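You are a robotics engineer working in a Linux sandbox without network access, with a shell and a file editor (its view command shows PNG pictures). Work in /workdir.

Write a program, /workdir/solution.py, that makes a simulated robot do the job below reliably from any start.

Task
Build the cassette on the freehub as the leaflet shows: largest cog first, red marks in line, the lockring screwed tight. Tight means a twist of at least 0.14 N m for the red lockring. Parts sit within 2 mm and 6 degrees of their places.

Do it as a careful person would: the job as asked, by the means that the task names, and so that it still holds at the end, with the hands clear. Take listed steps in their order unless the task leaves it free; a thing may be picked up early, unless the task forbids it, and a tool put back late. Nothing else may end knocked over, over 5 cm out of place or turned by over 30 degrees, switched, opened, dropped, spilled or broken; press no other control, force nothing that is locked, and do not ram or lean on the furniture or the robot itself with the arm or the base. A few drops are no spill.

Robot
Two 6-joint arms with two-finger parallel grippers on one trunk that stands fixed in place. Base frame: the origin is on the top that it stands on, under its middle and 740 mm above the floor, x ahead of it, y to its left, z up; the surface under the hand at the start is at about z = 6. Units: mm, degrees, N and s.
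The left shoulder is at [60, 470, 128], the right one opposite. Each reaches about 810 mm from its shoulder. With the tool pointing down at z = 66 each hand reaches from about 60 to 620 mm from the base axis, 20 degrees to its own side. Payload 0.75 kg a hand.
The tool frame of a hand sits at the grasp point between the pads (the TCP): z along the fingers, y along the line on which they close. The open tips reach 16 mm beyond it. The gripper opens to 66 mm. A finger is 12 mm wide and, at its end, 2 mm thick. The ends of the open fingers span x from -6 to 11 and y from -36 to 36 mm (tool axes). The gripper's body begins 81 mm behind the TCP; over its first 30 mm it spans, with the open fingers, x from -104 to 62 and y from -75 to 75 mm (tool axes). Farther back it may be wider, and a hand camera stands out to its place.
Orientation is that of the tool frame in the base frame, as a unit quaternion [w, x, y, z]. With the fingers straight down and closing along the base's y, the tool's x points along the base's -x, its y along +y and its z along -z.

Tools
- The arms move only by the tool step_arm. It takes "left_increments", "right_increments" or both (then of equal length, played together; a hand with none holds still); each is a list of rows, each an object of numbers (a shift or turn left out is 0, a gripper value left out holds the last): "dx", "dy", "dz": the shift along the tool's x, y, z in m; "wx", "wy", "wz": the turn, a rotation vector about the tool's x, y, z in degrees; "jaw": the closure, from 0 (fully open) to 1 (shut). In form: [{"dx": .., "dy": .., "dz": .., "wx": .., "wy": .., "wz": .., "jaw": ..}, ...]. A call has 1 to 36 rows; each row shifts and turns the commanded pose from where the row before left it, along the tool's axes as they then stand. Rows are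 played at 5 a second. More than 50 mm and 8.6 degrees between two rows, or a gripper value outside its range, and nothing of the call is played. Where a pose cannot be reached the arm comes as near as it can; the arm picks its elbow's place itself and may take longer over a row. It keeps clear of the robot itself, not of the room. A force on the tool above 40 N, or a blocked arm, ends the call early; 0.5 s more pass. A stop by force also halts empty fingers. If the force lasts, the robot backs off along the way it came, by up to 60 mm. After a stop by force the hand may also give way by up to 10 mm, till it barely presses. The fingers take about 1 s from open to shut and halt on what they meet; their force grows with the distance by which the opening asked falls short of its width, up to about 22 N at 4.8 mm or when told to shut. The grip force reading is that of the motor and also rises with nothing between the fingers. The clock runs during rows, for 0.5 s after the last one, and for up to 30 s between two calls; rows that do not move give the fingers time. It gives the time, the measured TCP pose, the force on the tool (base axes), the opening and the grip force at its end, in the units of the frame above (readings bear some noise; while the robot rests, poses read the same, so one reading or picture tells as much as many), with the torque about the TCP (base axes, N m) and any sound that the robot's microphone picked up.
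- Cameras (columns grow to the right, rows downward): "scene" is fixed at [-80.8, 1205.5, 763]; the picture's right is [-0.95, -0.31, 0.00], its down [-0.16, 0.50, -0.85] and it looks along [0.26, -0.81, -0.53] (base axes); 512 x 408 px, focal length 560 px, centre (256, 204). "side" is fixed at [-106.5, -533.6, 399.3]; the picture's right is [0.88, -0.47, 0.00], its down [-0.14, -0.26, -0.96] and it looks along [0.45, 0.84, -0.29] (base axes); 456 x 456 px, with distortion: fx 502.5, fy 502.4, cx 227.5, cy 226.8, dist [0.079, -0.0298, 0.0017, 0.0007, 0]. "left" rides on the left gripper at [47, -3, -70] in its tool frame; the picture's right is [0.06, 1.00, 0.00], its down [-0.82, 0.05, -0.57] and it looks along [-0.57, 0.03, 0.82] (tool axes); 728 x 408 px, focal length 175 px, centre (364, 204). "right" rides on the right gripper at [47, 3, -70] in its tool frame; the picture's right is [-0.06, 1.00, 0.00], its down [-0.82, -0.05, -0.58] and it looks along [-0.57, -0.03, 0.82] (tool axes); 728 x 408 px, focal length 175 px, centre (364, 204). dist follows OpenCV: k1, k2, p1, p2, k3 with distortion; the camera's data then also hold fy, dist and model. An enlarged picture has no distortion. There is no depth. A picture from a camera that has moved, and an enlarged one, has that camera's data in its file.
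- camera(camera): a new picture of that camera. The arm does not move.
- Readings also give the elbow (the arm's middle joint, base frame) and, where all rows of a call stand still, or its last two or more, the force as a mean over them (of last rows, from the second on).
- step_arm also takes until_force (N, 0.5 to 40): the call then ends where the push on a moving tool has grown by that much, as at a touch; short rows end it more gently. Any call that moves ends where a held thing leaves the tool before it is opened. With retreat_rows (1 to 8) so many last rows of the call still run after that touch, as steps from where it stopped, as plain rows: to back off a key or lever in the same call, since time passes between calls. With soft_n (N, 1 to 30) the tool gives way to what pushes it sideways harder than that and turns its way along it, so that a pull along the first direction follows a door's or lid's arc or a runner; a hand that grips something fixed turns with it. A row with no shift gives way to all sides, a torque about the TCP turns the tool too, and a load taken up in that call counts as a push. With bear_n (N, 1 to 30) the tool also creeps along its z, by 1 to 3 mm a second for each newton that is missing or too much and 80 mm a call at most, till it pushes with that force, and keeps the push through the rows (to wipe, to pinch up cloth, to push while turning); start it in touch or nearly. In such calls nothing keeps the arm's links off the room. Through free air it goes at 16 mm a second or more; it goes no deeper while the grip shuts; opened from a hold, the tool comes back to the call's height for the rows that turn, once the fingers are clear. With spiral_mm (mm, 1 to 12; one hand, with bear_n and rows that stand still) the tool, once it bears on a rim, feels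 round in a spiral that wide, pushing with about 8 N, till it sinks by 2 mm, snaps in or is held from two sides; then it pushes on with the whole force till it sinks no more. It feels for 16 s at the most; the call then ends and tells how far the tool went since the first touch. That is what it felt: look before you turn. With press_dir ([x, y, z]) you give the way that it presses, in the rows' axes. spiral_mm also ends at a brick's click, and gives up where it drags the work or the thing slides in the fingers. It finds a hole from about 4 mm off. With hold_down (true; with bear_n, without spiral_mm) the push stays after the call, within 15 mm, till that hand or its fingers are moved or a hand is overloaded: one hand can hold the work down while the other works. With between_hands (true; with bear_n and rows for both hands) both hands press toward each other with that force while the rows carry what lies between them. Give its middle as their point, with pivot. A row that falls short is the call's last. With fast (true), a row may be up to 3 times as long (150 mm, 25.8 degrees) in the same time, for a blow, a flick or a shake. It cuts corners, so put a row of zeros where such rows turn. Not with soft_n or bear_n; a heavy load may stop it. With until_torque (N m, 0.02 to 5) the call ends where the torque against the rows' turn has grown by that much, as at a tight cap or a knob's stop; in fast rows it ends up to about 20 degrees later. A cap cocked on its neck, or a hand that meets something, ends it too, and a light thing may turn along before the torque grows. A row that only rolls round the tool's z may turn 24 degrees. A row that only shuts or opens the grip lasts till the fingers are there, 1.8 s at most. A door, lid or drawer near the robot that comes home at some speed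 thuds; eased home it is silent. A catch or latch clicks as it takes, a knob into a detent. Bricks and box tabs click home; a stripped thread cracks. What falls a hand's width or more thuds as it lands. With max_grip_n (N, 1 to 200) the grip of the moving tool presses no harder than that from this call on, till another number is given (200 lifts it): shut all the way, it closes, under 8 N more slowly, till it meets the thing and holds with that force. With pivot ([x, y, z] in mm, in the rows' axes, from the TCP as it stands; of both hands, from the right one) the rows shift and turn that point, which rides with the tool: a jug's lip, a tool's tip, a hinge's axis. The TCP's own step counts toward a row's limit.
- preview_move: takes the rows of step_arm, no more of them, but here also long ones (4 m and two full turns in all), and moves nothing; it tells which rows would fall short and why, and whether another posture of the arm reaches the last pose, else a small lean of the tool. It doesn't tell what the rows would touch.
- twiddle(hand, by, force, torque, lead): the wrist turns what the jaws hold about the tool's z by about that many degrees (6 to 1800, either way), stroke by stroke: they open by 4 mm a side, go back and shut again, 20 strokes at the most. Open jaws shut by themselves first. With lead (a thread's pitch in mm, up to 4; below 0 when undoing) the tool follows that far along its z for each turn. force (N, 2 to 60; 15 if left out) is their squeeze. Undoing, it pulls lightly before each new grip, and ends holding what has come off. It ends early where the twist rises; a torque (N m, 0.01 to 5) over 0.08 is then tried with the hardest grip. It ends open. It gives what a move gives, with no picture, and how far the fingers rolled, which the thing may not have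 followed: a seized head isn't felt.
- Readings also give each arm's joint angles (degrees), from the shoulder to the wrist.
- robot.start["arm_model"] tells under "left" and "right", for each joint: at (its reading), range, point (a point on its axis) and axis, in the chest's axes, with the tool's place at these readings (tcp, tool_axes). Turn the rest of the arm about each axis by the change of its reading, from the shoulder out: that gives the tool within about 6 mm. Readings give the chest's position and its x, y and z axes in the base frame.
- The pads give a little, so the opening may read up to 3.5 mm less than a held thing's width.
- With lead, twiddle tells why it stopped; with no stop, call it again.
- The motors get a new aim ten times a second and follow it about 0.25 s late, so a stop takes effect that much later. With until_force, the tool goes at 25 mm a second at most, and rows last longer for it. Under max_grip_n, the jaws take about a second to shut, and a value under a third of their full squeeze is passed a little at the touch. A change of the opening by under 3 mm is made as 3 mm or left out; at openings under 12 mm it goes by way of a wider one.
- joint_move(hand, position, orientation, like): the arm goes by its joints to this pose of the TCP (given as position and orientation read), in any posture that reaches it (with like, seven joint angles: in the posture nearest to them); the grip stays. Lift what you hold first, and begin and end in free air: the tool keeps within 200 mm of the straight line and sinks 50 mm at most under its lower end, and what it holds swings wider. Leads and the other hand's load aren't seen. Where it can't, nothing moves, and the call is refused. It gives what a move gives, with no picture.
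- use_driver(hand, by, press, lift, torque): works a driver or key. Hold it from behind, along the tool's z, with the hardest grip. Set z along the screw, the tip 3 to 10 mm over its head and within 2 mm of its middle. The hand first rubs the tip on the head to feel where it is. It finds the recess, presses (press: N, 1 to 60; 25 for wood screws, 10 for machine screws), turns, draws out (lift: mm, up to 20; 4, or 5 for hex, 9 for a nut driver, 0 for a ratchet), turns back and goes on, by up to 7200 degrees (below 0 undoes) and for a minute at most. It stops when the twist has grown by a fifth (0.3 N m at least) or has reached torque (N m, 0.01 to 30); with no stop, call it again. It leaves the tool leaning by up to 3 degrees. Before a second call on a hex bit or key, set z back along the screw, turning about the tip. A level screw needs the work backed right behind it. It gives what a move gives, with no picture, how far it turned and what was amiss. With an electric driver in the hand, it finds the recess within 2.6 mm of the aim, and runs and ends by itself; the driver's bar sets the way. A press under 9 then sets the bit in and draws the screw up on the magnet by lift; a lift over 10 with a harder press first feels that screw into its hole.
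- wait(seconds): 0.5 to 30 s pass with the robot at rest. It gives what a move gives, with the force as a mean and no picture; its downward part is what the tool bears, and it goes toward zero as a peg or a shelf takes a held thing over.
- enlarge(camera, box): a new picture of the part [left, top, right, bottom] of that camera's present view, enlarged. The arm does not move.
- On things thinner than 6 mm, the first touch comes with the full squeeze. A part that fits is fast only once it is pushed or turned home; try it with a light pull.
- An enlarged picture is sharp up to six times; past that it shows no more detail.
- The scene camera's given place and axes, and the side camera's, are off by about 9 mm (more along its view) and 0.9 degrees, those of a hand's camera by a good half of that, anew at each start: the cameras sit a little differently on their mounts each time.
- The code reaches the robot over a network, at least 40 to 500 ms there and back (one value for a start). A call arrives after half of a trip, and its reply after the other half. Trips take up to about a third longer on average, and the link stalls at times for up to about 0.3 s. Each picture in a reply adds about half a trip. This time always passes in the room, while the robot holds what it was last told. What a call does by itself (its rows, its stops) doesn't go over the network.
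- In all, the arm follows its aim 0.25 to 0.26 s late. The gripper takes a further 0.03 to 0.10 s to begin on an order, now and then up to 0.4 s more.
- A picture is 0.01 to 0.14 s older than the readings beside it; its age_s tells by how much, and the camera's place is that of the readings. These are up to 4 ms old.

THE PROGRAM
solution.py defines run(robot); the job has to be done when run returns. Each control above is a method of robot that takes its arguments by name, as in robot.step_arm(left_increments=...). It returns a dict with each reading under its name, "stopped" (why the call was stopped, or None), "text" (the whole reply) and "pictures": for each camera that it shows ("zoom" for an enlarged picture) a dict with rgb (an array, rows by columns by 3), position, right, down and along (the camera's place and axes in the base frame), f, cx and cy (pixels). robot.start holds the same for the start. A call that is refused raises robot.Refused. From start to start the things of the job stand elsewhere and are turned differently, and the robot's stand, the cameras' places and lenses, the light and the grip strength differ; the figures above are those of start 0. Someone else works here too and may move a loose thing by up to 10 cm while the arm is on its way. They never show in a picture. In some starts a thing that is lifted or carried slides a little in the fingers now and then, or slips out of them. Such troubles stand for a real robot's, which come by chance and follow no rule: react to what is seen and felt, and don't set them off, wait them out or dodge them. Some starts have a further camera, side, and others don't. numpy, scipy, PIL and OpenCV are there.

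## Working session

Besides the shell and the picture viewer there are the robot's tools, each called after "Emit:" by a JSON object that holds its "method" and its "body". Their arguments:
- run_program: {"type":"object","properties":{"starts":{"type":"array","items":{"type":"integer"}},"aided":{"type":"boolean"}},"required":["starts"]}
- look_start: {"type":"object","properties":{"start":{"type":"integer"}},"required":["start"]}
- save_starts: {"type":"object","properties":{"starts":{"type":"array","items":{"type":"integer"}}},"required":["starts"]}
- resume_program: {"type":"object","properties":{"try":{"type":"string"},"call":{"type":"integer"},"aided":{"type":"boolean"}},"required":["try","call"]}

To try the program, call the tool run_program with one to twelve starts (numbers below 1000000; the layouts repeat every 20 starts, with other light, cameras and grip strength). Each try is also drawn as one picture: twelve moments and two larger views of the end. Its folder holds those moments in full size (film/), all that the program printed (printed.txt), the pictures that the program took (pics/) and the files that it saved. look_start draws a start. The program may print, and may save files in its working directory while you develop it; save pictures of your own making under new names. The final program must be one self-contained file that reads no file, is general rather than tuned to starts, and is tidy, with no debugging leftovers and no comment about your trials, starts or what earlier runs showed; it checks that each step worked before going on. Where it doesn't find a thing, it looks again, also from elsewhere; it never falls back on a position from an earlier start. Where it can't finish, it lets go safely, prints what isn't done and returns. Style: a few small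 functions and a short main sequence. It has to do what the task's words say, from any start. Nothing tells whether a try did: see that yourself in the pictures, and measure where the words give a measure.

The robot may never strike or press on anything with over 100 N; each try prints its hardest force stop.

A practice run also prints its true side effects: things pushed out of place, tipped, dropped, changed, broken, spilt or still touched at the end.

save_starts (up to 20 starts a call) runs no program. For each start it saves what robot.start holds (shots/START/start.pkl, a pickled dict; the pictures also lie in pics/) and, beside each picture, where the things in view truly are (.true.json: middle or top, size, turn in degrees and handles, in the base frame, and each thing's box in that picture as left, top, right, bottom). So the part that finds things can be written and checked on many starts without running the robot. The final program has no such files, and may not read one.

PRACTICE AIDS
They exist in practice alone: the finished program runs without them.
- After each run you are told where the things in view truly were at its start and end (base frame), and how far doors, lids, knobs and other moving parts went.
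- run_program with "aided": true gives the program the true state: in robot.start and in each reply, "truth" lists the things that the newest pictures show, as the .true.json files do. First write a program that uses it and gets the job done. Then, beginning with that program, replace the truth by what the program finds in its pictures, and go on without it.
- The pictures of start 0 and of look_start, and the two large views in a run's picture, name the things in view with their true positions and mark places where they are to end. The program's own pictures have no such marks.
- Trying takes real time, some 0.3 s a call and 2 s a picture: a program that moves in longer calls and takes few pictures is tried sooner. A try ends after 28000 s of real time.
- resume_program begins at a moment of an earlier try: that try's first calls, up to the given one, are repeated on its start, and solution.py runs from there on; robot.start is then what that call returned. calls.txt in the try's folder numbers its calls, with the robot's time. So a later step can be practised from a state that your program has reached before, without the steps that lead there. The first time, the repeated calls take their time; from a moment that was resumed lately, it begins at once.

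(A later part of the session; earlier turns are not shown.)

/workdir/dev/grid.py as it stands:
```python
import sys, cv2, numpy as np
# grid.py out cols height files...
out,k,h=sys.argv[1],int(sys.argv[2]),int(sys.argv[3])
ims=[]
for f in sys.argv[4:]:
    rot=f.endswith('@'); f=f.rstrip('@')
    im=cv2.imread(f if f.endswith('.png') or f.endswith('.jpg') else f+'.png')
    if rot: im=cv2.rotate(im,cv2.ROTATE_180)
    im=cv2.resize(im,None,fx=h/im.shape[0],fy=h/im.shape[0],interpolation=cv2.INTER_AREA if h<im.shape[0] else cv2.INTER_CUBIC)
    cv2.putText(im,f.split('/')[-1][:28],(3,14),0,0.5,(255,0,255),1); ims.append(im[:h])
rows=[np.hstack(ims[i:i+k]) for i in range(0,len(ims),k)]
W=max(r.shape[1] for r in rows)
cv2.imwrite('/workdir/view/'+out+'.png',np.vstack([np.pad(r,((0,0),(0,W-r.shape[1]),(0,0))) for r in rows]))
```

```bash
cd /workdir; cat v2/a_base.py
```

```text
"""Build the cassette on the freehub: shim, cogs and spacers in turn, then the lockring."""
from collections import namedtuple

import cv2
import numpy as np
from numpy.linalg import inv, norm
from scipy.spatial.transform import Rotation

# The hand, in its own frame: the edges of a finger's end, and the middle between the two ends.
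DOWN = np.diag([-1.0, 1.0, -1.0])
FINGER = np.array([[14.4, 12.6, -7.7], [9.39, 1.5, 17.3], [9.4, 0, 17.2], [-0.54, 0, 17.05], [-9.5, 2.5, -8.0]])
TIP = np.array([4.4, 0, 17.1])
# Degrees by which each joint's aim must lead it to bear the arm's weight, and to overcome its friction.
SAG, FRICTION = np.array([[0, -0.3, 0.1, 0.1, -0.15, 0], [0.05, 0.45, 0.22, 0.15, 0.1, 0.05]])
# A tooth's flank: its phase in degrees from the tip, and its height over the pitch circle.
TOOTH = ([0, 43, 49, 56, 64, 71, 79, 86, 94, 109, 131, 154, 180],
         [1.5, 1.5, 1.05, 0.41, -0.4, -1.09, -1.81, -2.32, -2.74, -3.29, -3.76, -4.04, -4.14])
# Weights of red, green and blue that tell each kind of surface from what lies round it.
BRIGHT, STEEL, RED, BLUE, GOLD, DARK = np.array(
    [[.3, .3, .4], [-.3, 0, 1.3], [1, -.8, -.2], [-.7, 0, .7], [.4, .6, -1.2], [-.8, -.2, 0]])
# The freehub: height of its top rim, and from there the face of its foot and the seat of the first part.
TOP, FOOT, SEAT = 71.8, -67.6, -37.8
BORE = 16.3
ROUND = np.arange(0, 360, 10)


# Poses are 4 x 4 matrices, in mm; angles are in degrees.

def turn(*vector):
    return Rotation.from_rotvec(np.ravel(vector), degrees=True).as_matrix()


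def pose(p=(0, 0, 0), R=np.eye(3)):
    M = np.eye(4)
    M[:3, :3], M[:3, 3] = R, p
    return M


def spin(*vector):
    return pose(R=turn(*vector))


def apply(M, points):
    return np.asarray(points) @ M[:3, :3].T + M[:3, 3]


def offset(A, B):
    """The shift and the turn that take pose B to pose A."""
    return np.r_[A[:3, 3] - B[:3, 3], Rotation.from_matrix(A[:3, :3] @ B[:3, :3].T).as_rotvec(degrees=True)]


def moved(M, shift, rotation=(0, 0, 0)):
    return pose(M[:3, 3] + shift, turn(rotation) @ M[:3, :3])


def bearing(v):
    return np.degrees(np.arctan2(v[1], v[0]))


def tilt(M):
    return np.degrees(np.arccos(min(1, abs(M[2, 2]))))


def polar(r, a, z=0):
    return np.c_[r * np.cos(np.radians(a)), r * np.sin(np.radians(a)), z + 0 * np.asarray(a)]


# An outline tells, for an eye in the thing's frame, rows of [point, direction of the edge, colour on its left].

def curve(f, t, colour):
    return np.c_[f(t), f(t + 0.5) - f(t - 0.5), np.tile(colour, (len(t), 1))]


def arc(r, z, colour, middle=0, half=180, n=60):
    return curve(lambda a: polar(r, a, z), middle + half * (2 * np.arange(n) + 1 - n) / n, colour)


def path(corners, colour, counts):
    return np.vstack([curve(lambda t: a + np.outer((t + 1) / (n + 1), b - a), np.arange(n), colour)
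                      for a, b, n in zip(corners, corners[1:], counts) if n])


def wall(r, height, colour, eye, bore=False):
    edge = arc(r, 0, colour, n=72)
    facing = ((eye - edge[:, :3])[:, :2] * edge[:, :2]).sum(1) > 0
    edge[facing != bore, 2] = -height
    return edge


def hub_outline(eye):
    """The freehub's frame lies in the middle of its top rim; the red arrow on its foot is on its -x."""
    near, arrow = bearing(eye), np.array([[-31, 0], [-41.5, 5], [-41.5, -5], [-31, 0]])
    return np.vstack([arc(6.05, -6.75, -BRIGHT, n=40), arc(14.85, -6.65, BRIGHT, near + 180, 70, 30),
                      arc(14.96, -0.14, BRIGHT, near, 75, 30), arc(44.2, FOOT, BLUE, near, 120, 80),
                      path(np.c_[arrow, [FOOT + 1.8] * 4], RED, [10, 8, 10])])


def finger_outline(gap):
    right = FINGER + [0, gap / 2, 0]
    return np.vstack([path(right, DARK, [16, 0, 12, 16]), path(right[::-1] * [1, -1, 1], DARK, [16, 12, 0, 16])])


# A part's frame lies in the middle of its top face; a cog's red mark is on its -x.

Part = namedtuple('Part', 'name radius height outline clarity teeth', defaults=[1, 0])


def cog(teeth):
    pitch = 6.35 / np.sin(np.pi / teeth)
    phases = (360 * np.arange(teeth)[:, None] + [-20, 20, 60, 75, 115, 160, 200, 245, 285, 300]).ravel()
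    edge = curve(lambda t: polar(pitch + np.interp(abs((t + 180) % 360 - 180), *TOOTH), 180 + t / teeth), phases, STEEL)
    return Part(f'{teeth}-tooth cog', pitch + 1.5, 1.8, lambda eye: edge, 1, teeth)


def shim_outline(eye):
    return np.vstack([arc(21, 0, GOLD, n=72), arc(17.9, 0, -GOLD, bearing(eye), 100, 40)])


def spacer_outline(eye):
    return np.vstack([wall(21, 2.56, DARK, eye), wall(17.9, 2.56, -DARK, eye, bore=True)])


SHIM, SPACER = Part('gold shim', 21, 1.85, shim_outline, 0.7), Part('spacer', 21, 2.56, spacer_outline, 0.6)
LOCKRING = Part('lockring', 19.4, 12, lambda eye: arc(19.4, 0, RED))
HUB_FOOT = Part('freehub', 44.2, 4.2, lambda eye: arc(44.2, 0, BLUE))


def variants(yaws=(0,), tilts=(), heights=(0,)):
    leans = [np.zeros(3)] + [t * axis for t in tilts for axis in polar(1, ROUND[::6] + 5 * t)]
    return [pose([0, 0, z], turn(lean) @ turn(0, 0, a)) for z in heights for lean in leans for a in yaws]


def tooth_turns(part):
    return np.arange(-2, 3) * 72 / part.teeth if part.teeth else (0,)


class Picture:
    """A hand camera's picture, with the pose from which it was taken."""

    def __init__(self, shot, lens):
        self.image = cv2.GaussianBlur(shot['rgb'].astype('f4'), (0, 0), 0.8)
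        self.f, self.centre, self.lens = shot['f'], np.array([shot['cx'], shot['cy']]) - 0.5, lens

    def pixels(self, points):
        p = apply(inv(self.lens), points)
        return self.centre + self.f * p[..., :2] / np.maximum(p[..., 2:], 1)

    def sample(self, u, blur=0):
        image = cv2.GaussianBlur(self.image, (0, 0), blur) if blur > 0.5 else self.image
        return cv2.remap(image, *np.moveaxis(u.astype('f4'), -1, 0), cv2.INTER_LINEAR, borderValue=(np.nan,) * 3)

    def hide(self, *clouds):
        """Blank out what some points enclose; a second cloud leaves a hole."""
        hulls = [cv2.convexHull(np.int32(self.pixels(points))) for points in clouds]
        cv2.fillPoly(self.image, hulls, (np.nan,) * 3)
        cv2.polylines(self.image, hulls, True, (np.nan,) * 3, 7)

    def search(self, outline, W, span, variants=(np.eye(4),), step=0.5):
        """The variant of pose W, shifted in W's plane, whose outline meets the most contrast, and its score."""
        eye = apply(inv(W), self.lens[:3, 3])
        flat = lambda p: (p[..., :2] - eye[:2]) * eye[2] / (eye[2] - p[..., 2:]) / step
        edges = [outline(apply(inv(V), eye)) for V in variants]
        spots = [flat(apply(V, edge[:, :3])) - flat(V[:3, 3]) for V, edge in zip(variants, edges)]
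        half, room = int(np.abs(spots).max()) + 2, int(span / step)
        g = np.arange(-half - room, half + room + 1) * step
        grid = apply(W, np.stack(np.meshgrid(g, g, [0]), -1)[:, :, 0])
        top = self.sample(self.pixels(grid), 0.6 * step * self.f / norm(eye))
        slope = np.stack(np.gradient(top, axis=(1, 0)))
        slope = np.nan_to_num(slope / (np.sqrt((slope ** 2).sum((0, 3), keepdims=True)) + 8))
        best = W, -np.inf
        for V, edge, spot in zip(variants, edges, spots):
            along = flat(apply(V, edge[:, :3] + 0.01 * edge[:, 3:6])) - flat(V[:3, 3]) - spot
            left = along[:, ::-1] * [-1, 1] * np.sign(eye[2]) / norm(along, axis=1, keepdims=True)
            score = 0
            for axis in (0, 1):
                kernel = np.zeros((2 * half + 1, 2 * half + 1, 3), 'f4')
                np.add.at(kernel, tuple(np.int32(spot.T[::-1] + half + 0.5)), left[:, [axis]] * edge[:, 6:] / len(edge))
                score = score + cv2.matchTemplate(slope[axis], kernel, cv2.TM_CCORR)
            if score.max() > best[1]:
                at = (np.array(cv2.minMaxLoc(score)[3]) - room) * step
                best = W @ pose([*(eye[:2] + (at - eye[:2]) * (1 - V[2, 3] / eye[2])), V[2, 3]], V[:3, :3]), score.max()
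        return best

    def edges(self, edge, W, reach):
        """Where an outline is drawn, its normals, and how far along them the picture's own edges lie."""
        u = self.pixels(apply(W, edge[:, :3]))
        along = self.pixels(apply(W, edge[:, :3] + 0.01 * edge[:, 3:6])) - u
        n = along[:, ::-1] * [-1, 1] / (norm(along, axis=1, keepdims=True) + 1e-12)
        s = np.arange(-reach - 1, reach + 1.01, 0.5)
        v = self.sample(u[:, None] + s[:, None] * n[:, None])
        drop = v[:, :-2] - v[:, 2:]
        seen = np.isfinite(drop).all((1, 2))
        d = np.nan_to_num((drop * edge[:, None, 6:]).sum(-1))
        i, k = np.arange(len(d)), d[:, 1:-1].argmax(1) + 1
        a, b, c = d[i, k - 1], d[i, k], d[i, k + 1]
        at = s[k + 1] + np.clip(0.25 * (a - c) / np.minimum(a - 2 * b + c, -1e-6), -0.25, 0.25)
        return u, n, at, seen, seen & (b > 2.5), np.sign(np.nan_to_num(drop[i, k]) @ BRIGHT)

    def fit(self, outline, W, spread=(3, 3, 3, 3, 3, 3), reach=1.5):
        """Refine a pose, and the glow of bright over dark, on the edges; also gives the share of them that fit."""
        scale, x = self.f / norm(W[:3, 3] - self.lens[:3, 3]), np.zeros(7)
        placed, stiff = lambda x: W @ pose(x[:3], turn(x[3:6])), np.diag(1 / np.r_[spread, 0.5] ** 2)
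        for r in np.geomspace(max(reach * scale, 2), 2, 6):
            edge = outline(apply(inv(placed(x)), self.lens[:3, 3]))
            u, n, at, seen, found, glow = self.edges(edge, placed(x), r)
            error = lambda x: (((self.pixels(apply(placed(x), edge[:, :3])) - u) * n).sum(1) - at + glow * x[6]) * found
            for _ in range(4):
                e = error(x)
                J = np.stack([(error(x + d) - e) / 1e-3 for d in np.eye(7) * 1e-3], 1)
                weighed = J.T / (1 + (e / (0.2 * r)) ** 2) ** 2 / (0.4 * r) ** 2
                x = x - np.linalg.solve(weighed @ J + stiff, weighed @ e + stiff @ x)
        good = found & (abs(error(x)) < max(0.7, 0.12 * scale))
        return placed(x), good.sum() / max(seen.sum(), 0.5 * len(edge))

    def locate(self, part, W, span, tilts=(), heights=(0,)):
        """A part's pose within some span of pose W, and how well it fits: about 1 where it is plainly seen."""
        W = self.search(part.outline, W, span, variants(tooth_turns(part), tilts, heights))[0]
        W, share = self.fit(part.outline, W, (3, 3, 3, 4, 4, 3 if part.teeth else 0.1))
        if part.teeth:
            turns = 360 * np.arange(part.teeth) / part.teeth
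            points = np.stack([polar(r, 180 + turns) for r in (19, 20, 21)])
            redness = np.nan_to_num(self.sample(self.pixels(apply(W, points))) @ RED).mean(0)
            W = W @ spin(0, 0, turns[redness.argmax()] * (redness.max() > 45))
        return W, share / part.clarity


def lens_pose(shot):
    axes = np.stack([shot['right'], shot['down'], shot['along']], 1)
    return pose(shot['position'], Rotation.from_matrix(axes).as_matrix())


class Hand:
    """One arm. `aim` is its commanded pose, `read` its measured one, and `tool` that with its lean put right."""

    def __init__(self, robot, side):
        self.robot, self.side, self.model = robot, side, robot.start['arm_model'][side]
        self.shoulder = np.add(robot.start['chest position'], self.model['point'][1])
        self.note(robot.start)
        self.aim, self.lean = self.read, np.eye(3)
        self.camera = self.mount = inv(self.read) @ lens_pose(robot.start['pictures'][side])

    def note(self, reply):
        w, x, y, z = reply[self.side + '_orientation']
        self.read = pose(reply[self.side + '_position'], Rotation.from_quat([x, y, z, w]).as_matrix())
        self.gap, self.joints = reply[self.side + '_finger_gap'], reply[self.side + '_joint angles']
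        return reply

    @property
    def tool(self):
        return pose(self.read[:3, 3], self.lean @ self.read[:3, :3])

    def level(self, W):
        """Correct the hand's lean by a thing that is known to stand level, and give that thing's pose anew."""
        before = self.tool
        self.lean = turn(np.degrees(np.cross(W[:3, 2], [0, 0, 1]))) @ self.lean
        return self.tool @ inv(before) @ W

    def within_reach(self, goal):
        """Slant a pose about its point until the wrist is near enough to the shoulder."""
        axis = np.cross(goal[:3, 3] - self.shoulder, [0, 0, 1])
        for _ in range(50):
            if norm(goal[:3, 3] - 200 * self.lean.T @ goal[:3, 2] - self.shoulder) > 585:
                goal = moved(goal, 0, axis / norm(axis))
        return goal

    def rows(self, aim, step=30):
        d = offset(aim, self.aim)
        n, rows = int(max(norm(d[:3]) / step, norm(d[3:]) / 8)) + 1, []
        for _ in range(n):
            row = np.r_[d[:3] @ self.aim[:3, :3] / 1000, d[3:] @ self.aim[:3, :3]] / n
            rows.append(dict(zip(('dx', 'dy', 'dz', 'wx', 'wy', 'wz'), row.tolist())))
            self.aim = moved(self.aim, d[:3] / n, d[3:] / n)
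        return rows

    def play(self, rows, **options):
        rows = rows + [{'dx': 0.0}]
        for i in range(0, len(rows), 36):
            reply = self.note(self.robot.step_arm(**{self.side + '_increments': rows[i:i + 36]}, **options))
            if reply['stopped']:
                self.aim = self.read
                break
        return reply

    def go(self, *goals, step=30):
        rows = []
        for goal in map(self.within_reach, goals):
            rows += self.rows(pose(goal[:3, 3], self.lean.T @ goal[:3, :3]), step)
        return self.play(rows)

    def travel(self, goal):
        """Go to a pose over the top of everything on the bench."""
        raised = lambda M: moved(M, [0, 0, max(0, 135 - M[2, 3])])
        return self.go(raised(self.tool), raised(goal), goal)

    def push(self, shift, step=30, **options):
        return self.play(self.rows(moved(self.aim, shift), step), **options)

    def jacobian(self):
        """How the tool shifts and turns for one degree of each joint."""
        M, axes = np.eye(4), []
        for rest, now, point, axis in zip(self.model['at'], self.joints, self.model['point'], self.model['axis']):
            if any(axis):
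                axes.append((M[:3, :3] @ axis, apply(M, point)))
                M = M @ pose(point, turn(np.multiply(axis, now - rest))) @ inv(pose(point))
        return np.array([np.r_[np.radians(np.cross(u, apply(M, self.model['tcp']) - p)), u] for u, p in axes]).T

    def settle(self, goal, held=np.eye(4), sideways=0.8, height=1.0, tries=8):
        """Bring a frame on the hand to rest on a pose in spite of the joints' friction, pulling each just enough."""
        for _ in range(tries):
            miss, J = offset(goal, self.tool @ held), self.jacobian()
            if norm(miss[:2]) > 2 or abs(miss[2]) > height or norm(miss[3:]) > 1.2:
                need = np.linalg.solve(J, offset(goal @ inv(held), self.tool))
            elif norm(miss[:2]) > sideways:
                need = np.r_[0, 0, 0, np.linalg.solve(J[:2, 3:5], miss[:2]), 0]
            else:
                return True
            way, pull = np.sign(need), np.linalg.solve(J, offset(self.aim, self.read))
            harder = way * (pull - SAG) + np.maximum(0.5 * abs(need), 0.06)
            enough = SAG + way * np.clip(harder, abs(need) + FRICTION, abs(need) + 3 * FRICTION + 0.7)
            lead = J @ np.where(abs(need) < min(0.06, sideways / 6), SAG + 0.7 * (pull - SAG), enough)
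            reply = self.play(self.rows(moved(self.read, lead[:3], lead[3:])))
            if reply['stopped'] or norm(reply[self.side + '_wrist_force']) > 22:
                self.play(self.rows(self.read))
                break
        return False

    def jaws(self, gap, **options):
        return self.play([{'jaw': float(np.clip(1 - gap / 66, 0, 1))}, {'dx': 0.0}], **options)

    def enlarged(self, box):
        shot = self.robot.enlarge(camera=self.side, box=[int(b) for b in box])['pictures']['zoom']
        self.read = lens_pose(shot) @ inv(self.mount)
        return shot

    def close_up(self, points):
        wide = Picture(self.robot.start['pictures'][self.side], self.tool @ self.camera)
        u, size = wide.pixels(points), np.array(wide.image.shape[1::-1])
        low = np.clip(u.min(0), 0, size - 40)
        return self.enlarged(np.r_[low, np.clip(u.max(0), low + 40, size)])

    def picture(self, shot):
        pic = Picture(shot, self.tool @ self.camera)
        finger = np.vstack([FINGER, FINGER[[1, 3]] + 2.6 * (FINGER[[0, 4]] - FINGER[[1, 3]])]) + [0, self.gap / 2, 0]
        for side in (1, -1):
            pic.hide(apply(self.tool, finger * [1, side, 1]))
        return pic

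    def look(self, W, radius, depth=0):
        """A picture enlarged round a disc or a cylinder, with the fingers blanked out."""
        return self.picture(self.close_up(apply(W, np.vstack([polar(radius, ROUND), polar(radius, ROUND, -depth)]))))

    def see(self, part, W, span, tilts=(), heights=(0,)):
        """Look for a part within some span of a pose; gives its pose and the share of its outline that fits."""
        return self.look(W, part.radius + span + 3).locate(part, W, span, tilts, heights)

    def calibrate(self):
        """Find where the camera truly sits on the hand, from the open fingers."""
        outline = lambda eye: finger_outline(self.gap)
        pic = Picture(self.robot.camera(camera=self.side)['pictures'][self.side], self.camera)
        guesses = [pic.search(outline, pose([0, 0, z]), 20, step=1)[0] for z in range(-16, 17, 4)]
        fits = [pic.fit(outline, guess, (3, 3, 3, .3, .3, .3), 2) for guess in guesses]
        self.camera = inv(max(fits, key=lambda found: found[1])[0]) @ self.camera
        pic = Picture(self.close_up(apply(self.tool, outline(None)[:, :3])), self.camera)
        fingers, share = pic.fit(outline, np.eye(4), (2, 2, 2, .4, .4, .4), 1)
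        self.camera = inv(fingers) @ self.camera
        return share
```

```bash
cd /workdir; cat v2/b_job.py; cat v2/dbg.py; cat v2/mk.sh v2/lg.sh v2/x2.py; ls runs/019_start0 | head -80
```

```text
TIPS = pose(TIP, DOWN)
VANTAGES = [(330, 200), (330, 0), (330, 400), (200, 400), (450, 400), (450, 200), (450, 0), (200, 0), (200, 200)]


class Bench:
    """Overhead pictures of the bench, from which places of parts are suggested."""

    def __init__(self, hand, vantages):
        self.hand, self.vantages, self.views = hand, vantages, {}

    def view(self, spot):
        if spot not in self.views:
            self.hand.travel(pose([*spot, 200], DOWN))
            self.views[spot] = self.hand.picture(self.hand.enlarged([182, 0, 546, 204]))
        return self.views[spot]

    def places(self, part, heights):
        for least in (0.8, 0.6, 0.45):
            for spot in self.vantages:
                pic = self.view(spot)
                under = pose([*(pic.lens[:2, 3] + 80 * pic.lens[:2, 2]), 0])
                W = pic.search(part.outline, under, 200, variants(tooth_turns(part), (), heights), 1)[0]
                W, share = pic.fit(part.outline, W, (4, 4, 8, 3, 3, 4), 3)
                if share > least * part.clarity:
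                    LOG('  place', part.name, spot, V(W), round(share, 2))
                    yield W
            if least < 0.8:
                self.views.clear()

    def forget(self, W, radius):
        for pic in self.views.values():
            pic.hide(apply(W, polar(radius, ROUND)))


def stance(hand, W, part):
    """The frame of the fingertips in a part's frame: upright, or turned and slanted as the arm's reach asks."""
    raised = moved(W @ inv(TIPS), [0, 0, 30])
    slant = norm(offset(hand.within_reach(raised), raised)[3:])
    heading = 20 * round((bearing(W[:3, 3] - hand.shoulder) - bearing(W[:3, 0])) / 20) if slant else 0
    return spin(0, 0, heading) @ spin(0, -slant, 0)


def find(hand, bench, part):
    for W in bench.places(part, (22,)):
        W = pose(W[:3, 3])
        hand.travel(W @ pose([0, 0, 45]) @ stance(hand, W, part) @ inv(TIPS))
        W, share = hand.see(part, W, 22, (), (-5, 0, 5))
        LOG('  found', V(W), round(share, 2), snap='found')
        bench.forget(W, part.radius + 8)
        if share > 0.7:
            return W


def grip_across(hand, part, W):
    """Grip a part by its rim on both sides."""
    grip = stance(hand, W, part)
    hand.jaws(2 * part.radius + 14)
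    hand.settle(W @ pose([0, 0, 7]) @ grip, TIPS, 1, 2, 4)
    W, share = hand.see(part, W, 4)
    LOG('  near', V(W), round(share, 2), 'grip', V(grip)[3:], snap='near')
    goal = W @ pose([0, 0, -4]) @ grip
    if part.radius > 27:
        aside = pose(16 * np.r_[grip[:2, 0], 0] * -1)
        hand.settle(W @ aside @ pose([0, 0, 5]) @ grip, TIPS, 1.5, 2, 3)
        hand.settle(W @ aside @ pose([0, 0, -4]) @ grip, TIPS, 1, 1, 4)
    ok = hand.settle(goal, TIPS, 0.8, 0.8)
    LOG('  down', ok, offset(goal, hand.tool @ TIPS))
    hand.jaws(0, max_grip_n=200)
    return W


def pry(hand, part, W, slope):
    """Tip a cog up on its peg with one slanted finger, so that a finger finds room in its bore."""
    face = TIPS @ pose([0, 33, 10])
    beside = lambda up: W @ pose([0, part.radius, -part.height], turn(-20, 0, 0)) @ pose([0, 4, up])
    hand.jaws(66)
    hand.go(beside(35) @ inv(face))
    hand.settle(beside(18), face, 1.5, 2, 4)
    W = hand.see(part, W, 8, (), (-3, 0, 3))[0]
    hand.settle(beside(7), face, 1.2, 2, 4)
    hand.settle(beside(0), face, 0.8)
    flat = W = hand.see(part, W, 3)[0]
    LOG('  under', offset(beside(0), hand.tool @ face), snap='under')
    hand.jaws(48, max_grip_n=3)
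    for rise in [3] + [1.5] * 12:
        hand.push([0, 0, rise], step=1.5)
        seen, share = hand.see(part, W, 5, (4, 8))
        W = seen if share > 0.7 else W
        LOG('   pry', V(inv(flat) @ seen), round(share, 2), hand.gap, hand.read[:3, 3])
        if tilt(inv(flat) @ W) > slope:
            break
    hand.jaws(66)
    hand.push([0, 0, 25])
    return W


def high_wall(part, W, up):
    """Upright fingertips astride the highest stretch of a cog's wall, so far above the edge of its bore."""
    way = 90 + 20 * round((bearing(W[2, :2]) - 90) / 20) if tilt(W) > 3 else 90
    bore, rim = apply(W, polar(np.array([BORE - 0.8, part.radius - 0.6]), way, np.zeros(2)))
    return pose([*(bore + rim)[:2] / 2, bore[2] + up], turn(0, 0, bearing(rim - bore) % 180 - 90))


def grip_wall(hand, part, W):
    """Grip a cog that is too wide for the jaws between its rim and its bore."""
    flat = W
    for slope in (8, 10, 12):
        if tilt(W) < 5:
            W = pry(hand, part, W, slope)
        hand.go(high_wall(part, W, 25) @ inv(TIPS))
        hand.jaws(part.radius - BORE + 10)
        hand.settle(high_wall(part, W, 12), TIPS, 1.5, 2, 4)
        W, share = hand.see(part, W, 8, (5, 10, 15), (-2, 2))
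        LOG('  free', V(inv(flat) @ W), round(share, 2), snap='free')
        if tilt(W) > 5:
            break
    hand.settle(high_wall(part, W, 3), TIPS, 1, 1.5, 4)
    W, share = hand.see(part, W, 3)
    goal = high_wall(part, W, -4.2)
    ok = hand.settle(goal, TIPS, 1, 0.5, 6)
    LOG('  down', ok, offset(goal, hand.tool @ TIPS), 'over flat', (hand.tool @ TIPS)[2, 3] - flat[2, 3], hand.reply['left_wrist_force'])
    hand.jaws(0, max_grip_n=200)
    return W


def take(hand, part, W):
    """Pick a part up; gives its pose in the hand, or None."""
    W = (grip_wall if part.radius > 33 else grip_across)(hand, part, W)
    held = inv(hand.tool) @ W
    if hand.gap > 10:
        hand.push([0, 0, 30], step=5)
        W, share = hand.see(part, hand.tool @ held, 5, (4, 8))
        held = inv(hand.tool) @ W
        LOG('  lifted', V(inv(TIPS) @ held), round(share, 2), hand.gap, snap='lifted')
        if hand.gap > 10 and share > 0.6:
            return held
    LOG('  no grip', hand.gap)
    hand.jaws(66)
    hand.push([0, 0, 30])


def see_hub(hand, hub, span=6, guesses=(np.eye(4),)):
    """Look at the freehub from in front with an empty hand; gives the picture and its pose."""
    hand.travel(hub @ pose([-35, 0, 30]) @ inv(TIPS))
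    pic = hand.look(hub, 46 + span, -FOOT)
    found, share = pic.fit(hub_outline, pic.search(hub_outline, hub, span, guesses)[0], (4, 4, 4, 3, 3, 3), 3)
    return pic, found, share


def find_hub(hand, bench):
    for W in bench.places(HUB_FOOT, (TOP + FOOT,)):
        hub = pose([*W[:2, 3], TOP])
        for span in (30, 6):
            pic, hub, share = see_hub(hand, hub, span, variants(range(-20, 21, 10), (3,), (-6, 0, 6)))
            hub = hand.level(hub)
            LOG('hub', V(hub), round(share, 2), snap='hub')
        if share > 0.6:
            bench.views.clear()
            return hub


def mount(hand, hub, part, held):
    """Centre a held part over the freehub and let it slide on."""
    if not part.teeth:
        held = held @ spin(0, 0, bearing(hub[:3, 0]) - bearing((hand.tool @ held)[:3, 0]))
    over = lambda up: hub @ pose([0, 0, part.height + up])
    hand.travel(over(25) @ inv(held))
    hand.settle(over(10), held, 1, 2, 4)
    for k in range(8):
        pic = hand.look(hub, 50, -FOOT)
        W, share = pic.locate(part, hand.tool @ held, 4, (4,))
        held = inv(hand.tool) @ W
        KEEP('over', pic, part=part.name, W=W, hub=hub, k=k)
        LOG('   held', V(inv(TIPS) @ held), round(share, 2), snap='held' if k else None)
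        pic.hide(apply(W, polar(part.radius, ROUND)), apply(W, polar(BORE, ROUND, -1)))
        guess = pic.search(hub_outline, hub, 8, variants(heights=(-3, 0, 3)))[0] if k == 0 else hub
        hub, seen = pic.fit(hub_outline, guess, (2, 2, 2, 1, 1, 0.5))
        miss = V(inv(over(3)) @ W)
        LOG('   hub', V(hub), round(seen, 2), 'miss', miss, CALLS[0], snap='hubtop' if k else None)
        if norm(miss[:2]) < 0.3 and abs(miss[2]) < 1.2 and norm(miss[3:]) < 2:
            break
        hand.settle(over(3), held, 0.22, 0.9, 30)
    LOG('  RELEASE', part.name, miss)
    hand.jaws(hand.gap + 10)
    hand.push([0, 0, 25])
    hand.jaws(66)


def inspect(hand, hub, part, top):
    """Look at the freehub. Gives its pose, whether the part is seated, and else the pose in which it hangs on it."""
    pic, hub, share = see_hub(hand, hub)
    hub = hand.level(hub)
    pic.lens = hand.tool @ hand.camera
    KEEP('seat', pic, part=part.name, hub=hub, top=top)
    LOG('  hub', V(hub), round(share, 2))
    whole, seat = pic.image.copy(), hub @ pose([0, 0, top])
    pic.hide(apply(hub, np.vstack([polar(17.3, ROUND), polar(17.3, ROUND, top)])))
    W = pic.search(part.outline, seat, 0, variants(tooth_turns(part)))[0]
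    W, share = pic.fit(part.outline, W, (0.4, 0.4, 1.5, 1, 1, 3 if part.teeth else 0.1), 1)
    LOG('  SEAT', part.name, V(inv(seat) @ W), round(share, 2), snap='seat')
    if share > 0.5 * part.clarity:
        return hub, True, None
    pic.image = whole
    W, share = pic.locate(part, hub, 2, (6, 12, 18), np.arange(3, top, -3))
    LOG('  HUNG', V(inv(hub) @ W), round(share, 2), snap='hung')
    side(hand.robot, 'fail', hub[:3, 3], 50)
    return hub, False, W if share > 0.5 else None


def run(robot):
    left, right = Hand(robot, 'left'), Hand(robot, 'right')
    left.calibrate()
    right.calibrate()
    right.travel(pose([300, -330, 260], DOWN))
    bench = Bench(left, VANTAGES)
    hub = find_hub(left, bench)
    top = SEAT
    for part in [SHIM] + [p for teeth in range(19, 10, -1) for p in (cog(teeth), SPACER)][:-1]:
        top += part.height
        W = None
        for attempt in range(3):
            LOG(part.name, attempt, left.reply['time'], CALLS[0])
            if W is None:
                W = find(left, bench, part)
            elif part.radius > 33:
                return
            held = None if W is None else take(left, part, W)
            if held is not None:
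                mount(left, hub, part, held)
            hub, ok, W = inspect(left, hub, part, top)
            if ok:
                break
            if W is None:
                return
        else:
            return

# ---------------- dev only
import pickle, time
np.set_printoptions(precision=2, suppress=True, linewidth=200)
LAST={}; COUNT=[0]; VERB=[0]; CALLS=[0]
def V(M): return offset(M,np.eye(4))
_fit=Picture.fit
def _dfit(self,outline,W,*a,**k):
    W2,q=_fit(self,outline,W,*a,**k); LAST.update(pic=self,outline=outline,W=W2,q=q); return W2,q
Picture.fit=_dfit
_init=Picture.__init__
def _dinit(self,shot,lens): _init(self,shot,lens); self.raw=shot['rgb']
Picture.__init__=_dinit
def overlay(pic,outline,W,im=None):
    if im is None:
        im=pic.raw[...,::-1].copy(); m=np.isnan(pic.image[...,0]); im[m]=(im[m]*.7+[40,0,0]).astype('u1')
    e=outline(apply(inv(W),pic.lens[:3,3])); u,n,at,seen,found,glow=pic.edges(e,W,2)
    for (x,y),g,s in zip(u,found&(abs(at)<1),seen):
        if s and 0<=x<im.shape[1]-1 and 0<=y<im.shape[0]-1: cv2.circle(im,(int(round(x)),int(round(y))),1,(0,255,0) if g else (255,0,255),-1)
    return im
def snap(name):
    COUNT[0]+=1; cv2.imwrite(f'{COUNT[0]:03d}_{name}.jpg',overlay(LAST['pic'],LAST['outline'],LAST['W']))
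def side(robot,name,X,half=60,cam='side'):
    if cam not in robot.start['pictures']: cam='scene'
    w=robot.start['pictures'][cam]; p=Picture(w,lens_pose(w)); u=p.pixels(np.array(X,float)); h=half*w['f']/norm(p.lens[:3,3]-X); H,W=w['rgb'].shape[:2]
    r=robot.enlarge(camera=cam,box=[int(v) for v in (max(0,u[0]-h),max(0,u[1]-h),min(W,u[0]+h),min(H,u[1]+h))])
    COUNT[0]+=1; cv2.imwrite(f'{COUNT[0]:03d}_{name}.jpg',r['pictures']['zoom']['rgb'][...,::-1])
    return r
_note=Hand.note
def _dnote(self,reply):
    self.reply=reply; CALLS[0]+=1
    if reply.get('stopped'): LOG('   STOP',self.side,reply['stopped'],reply[self.side+'_position'])
    return _note(self,reply)
Hand.note=_dnote
def txt(r): return [l for l in r['text'].split('\n') if not l.startswith(('left','right','chest','time'))]
def state(h,tag):
    r=h.reply; s=h.side
    print(tag,'t',r['time'],'p',h.read[:3,3],'lag',offset(h.read,h.aim),'F',r[s+'_wrist_force'],'gap',h.gap,r[s+'_finger_force'],txt(r))
def pack(pic): return dict(jpg=cv2.imencode('.png',pic.raw)[1],mask=cv2.imencode('.png',np.isnan(pic.image[...,0]).astype('u1'))[1],f=pic.f,centre=pic.centre,lens=pic.lens)
def unpack(d):
    p=Picture(dict(rgb=cv2.imdecode(d['jpg'],1),f=d['f'],cx=d['centre'][0]+.5,cy=d['centre'][1]+.5),d['lens']); p.image[cv2.imdecode(d['mask'],0)>0]=np.nan; return p
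def keep(tag,pic,**kw):
    with open('kept.pkl','ab') as f: pickle.dump(dict(tag=tag,pic=pack(pic),**kw),f)
def kept(path):
    out=[]
    with open(path,'rb') as f:
        while True:
            try: out.append(pickle.load(f))
            except EOFError: return out
_snap=snap
def LOG(*a,snap=None):
    if snap: _snap(snap)
    with open('log.txt','a') as f: print(*a,f'#{COUNT[0]}' if snap else '',file=f)
KEEP=keep
cd /workdir/v2 && cat a_base.py b_job.py dbg.py "$@" > ../solution.py && python -m py_compile ../solution.py && echo ok
# lg.sh run pattern : filtered logs of a run's tries
for d in /workdir/runs/$1_start*; do echo "== $d"; grep -E "$2" $d/log.txt | sed -E 's/ +/ /g; s/\[ /[/g' | cut -c1-${3:-120}; done
def run(robot):
    left, right = Hand(robot, 'left'), Hand(robot, 'right')
    left.calibrate(); right.travel(pose([300, -330, 260], DOWN))
    bench = Bench(left, VANTAGES); hub = find_hub(left, bench); top = SEAT
    for N in (19,18,17,16):
        part=cog(N); top+=part.height; LOG(part.name,left.reply['time'],CALLS[0])
        W=find(left,bench,part)
        held=None if W is None else take(left,part,W)
        if held is None: top-=part.height; continue
        mount(left,hub,part,held); hub,ok,W=inspect(left,hub,part,top)
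        if not ok: return
001_hub.jpg
002_hub.jpg
003_found.jpg
004_under.jpg
005_free.jpg
006_lifted.jpg
007_held.jpg
008_hubtop.jpg
009_held.jpg
010_hubtop.jpg
011_held.jpg
012_hubtop.jpg
013_seat.jpg
014_hung.jpg
015_fail.jpg
calls.txt
film
film.png
kept.pkl
log.txt
pics
printed.txt
solution.py
```

```bash
cd /workdir; cat runs/019_start0/log.txt | sed -E 's/ +/ /g' | cut -c1-170; tail -30 runs/019_start0/calls.txt | cut -c1-200; python dev/grid.py out 3 400 runs/019_start0/006_lifted.jpg runs/019_start0/011_held.jpg runs/019_start0/012_hubtop.jpg runs/019_start0/013_seat.jpg runs/019_start0/014_hung.jpg runs/019_start0/015_fail.jpg
```

```text
 place freehub (330, 200) [299.85 220.24 4.56 0.09 1.92 0.01] 1.0 
hub [309.9 222.88 72.38 0. 0. 2.78] 0.87 #1
hub [309.58 221.59 72.73 0. 0. 2.77] 0.97 #2
19-tooth cog 11.9 6 
 place 19-tooth cog (330, 200) [238.67 354.82 24.99 -0.2 -0.04 -5.66] 1.0 
 found [242.29 356.96 23.21 -0.5 -0.27 -5.12] 1.0 #3
 under [-0.34 -0.53 -0.57 0.19 0.27 0.15] #4
 pry [ 0.16 -1.68 0.38 2.4 0.22 2.15] 0.99 49.0 [251.14 370.4 40.49] 
 pry [ 0.34 -2.07 0.76 4.27 0.43 3.11] 1.0 49.0 [250.61 370.19 42.08] 
 pry [ 0.37 -2.38 1.25 5.89 0.54 3.82] 0.99 48.8 [250.03 370.04 43.59] 
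 pry [-0.44 -2.91 0.93 9.08 -1.4 2.82] 1.0 48.5 [249.68 369.28 44.66] 
 free [ 1.03 -2.83 0.35 8.1 -1.42 3. ] 0.98 #5
 down False [-1.49 0.59 -1.23 0.18 0.33 -0.18] over flat -0.5400875338603797 [-1.9, 3.4, 13.7] 
 lifted [ -0.63 -26.96 1.12 8.75 1.19 20.78] 0.97 23.0 #6
 held [ -0.66 -26.99 1.04 8.74 1.17 20.63] 0.94 
 hub [310.49 217.83 72.61 -0.37 0.17 2.41] 0.88 miss [-1.21 3.45 6.4 0.27 -0.36 0.44] 51 
 held [ -0.73 -26.97 1.1 8.84 1.1 20.57] 0.93 #7
 hub [310.29 217.93 72.96 -0.49 0.17 2.34] 0.87 miss [-0.12 0.62 -0.54 -0.11 0.09 -0.15] 65 #8
 held [ -0.73 -26.97 1.03 8.91 1.08 20.53] 0.94 #9
 hub [310.4 217.95 72.81 -0.5 0.11 2.26] 0.89 miss [ 0.05 0.39 -0.25 -0.3 -0.04 0.06] 79 #10
 held [ -0.74 -26.97 0.99 8.92 1.06 20.51] 0.93 #11
 hub [310.46 217.92 72.99 -0.49 0.14 2.33] 0.87 miss [-0.02 0.11 0.26 -0.44 -0.12 -0.07] 90 #12
 RELEASE 19-tooth cog [-0.02 0.11 0.26 -0.44 -0.12 -0.07] 
 hub [309.74 221.78 72.61 -0. -0. 2.71] 0.82 
 SEAT 19-tooth cog [-0.06 0.15 -0.22 -0.09 0.08 0.26] 0.02 #13
 HUNG [ 1.11 -2.3 2.96 9.36 9.98 -0.99] 0.81 #14
85 101.3 s step_arm
86 102.3 s step_arm
87 103.3 s step_arm
88 104.5 s step_arm
89 105.5 s step_arm
90 106.6 s step_arm
91 107.7 s step_arm
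92 108.7 s step_arm
93 109.8 s step_arm
94 110.8 s step_arm
95 111.8 s step_arm
96 111.9 s enlarge
97 113.4 s step_arm
98 114.4 s step_arm
99 115.5 s step_arm
100 116.5 s step_arm
101 117.5 s step_arm
102 118.6 s step_arm
103 119.6 s step_arm
104 120.6 s step_arm
105 121.7 s step_arm
106 122.7 s step_arm
107 123.8 s step_arm
108 123.9 s enlarge
109 125.7 s step_arm
110 126.8 s step_arm
111 128.4 s step_arm
112 130.2 s step_arm
113 130.4 s enlarge
114 142.8 s enlarge
```

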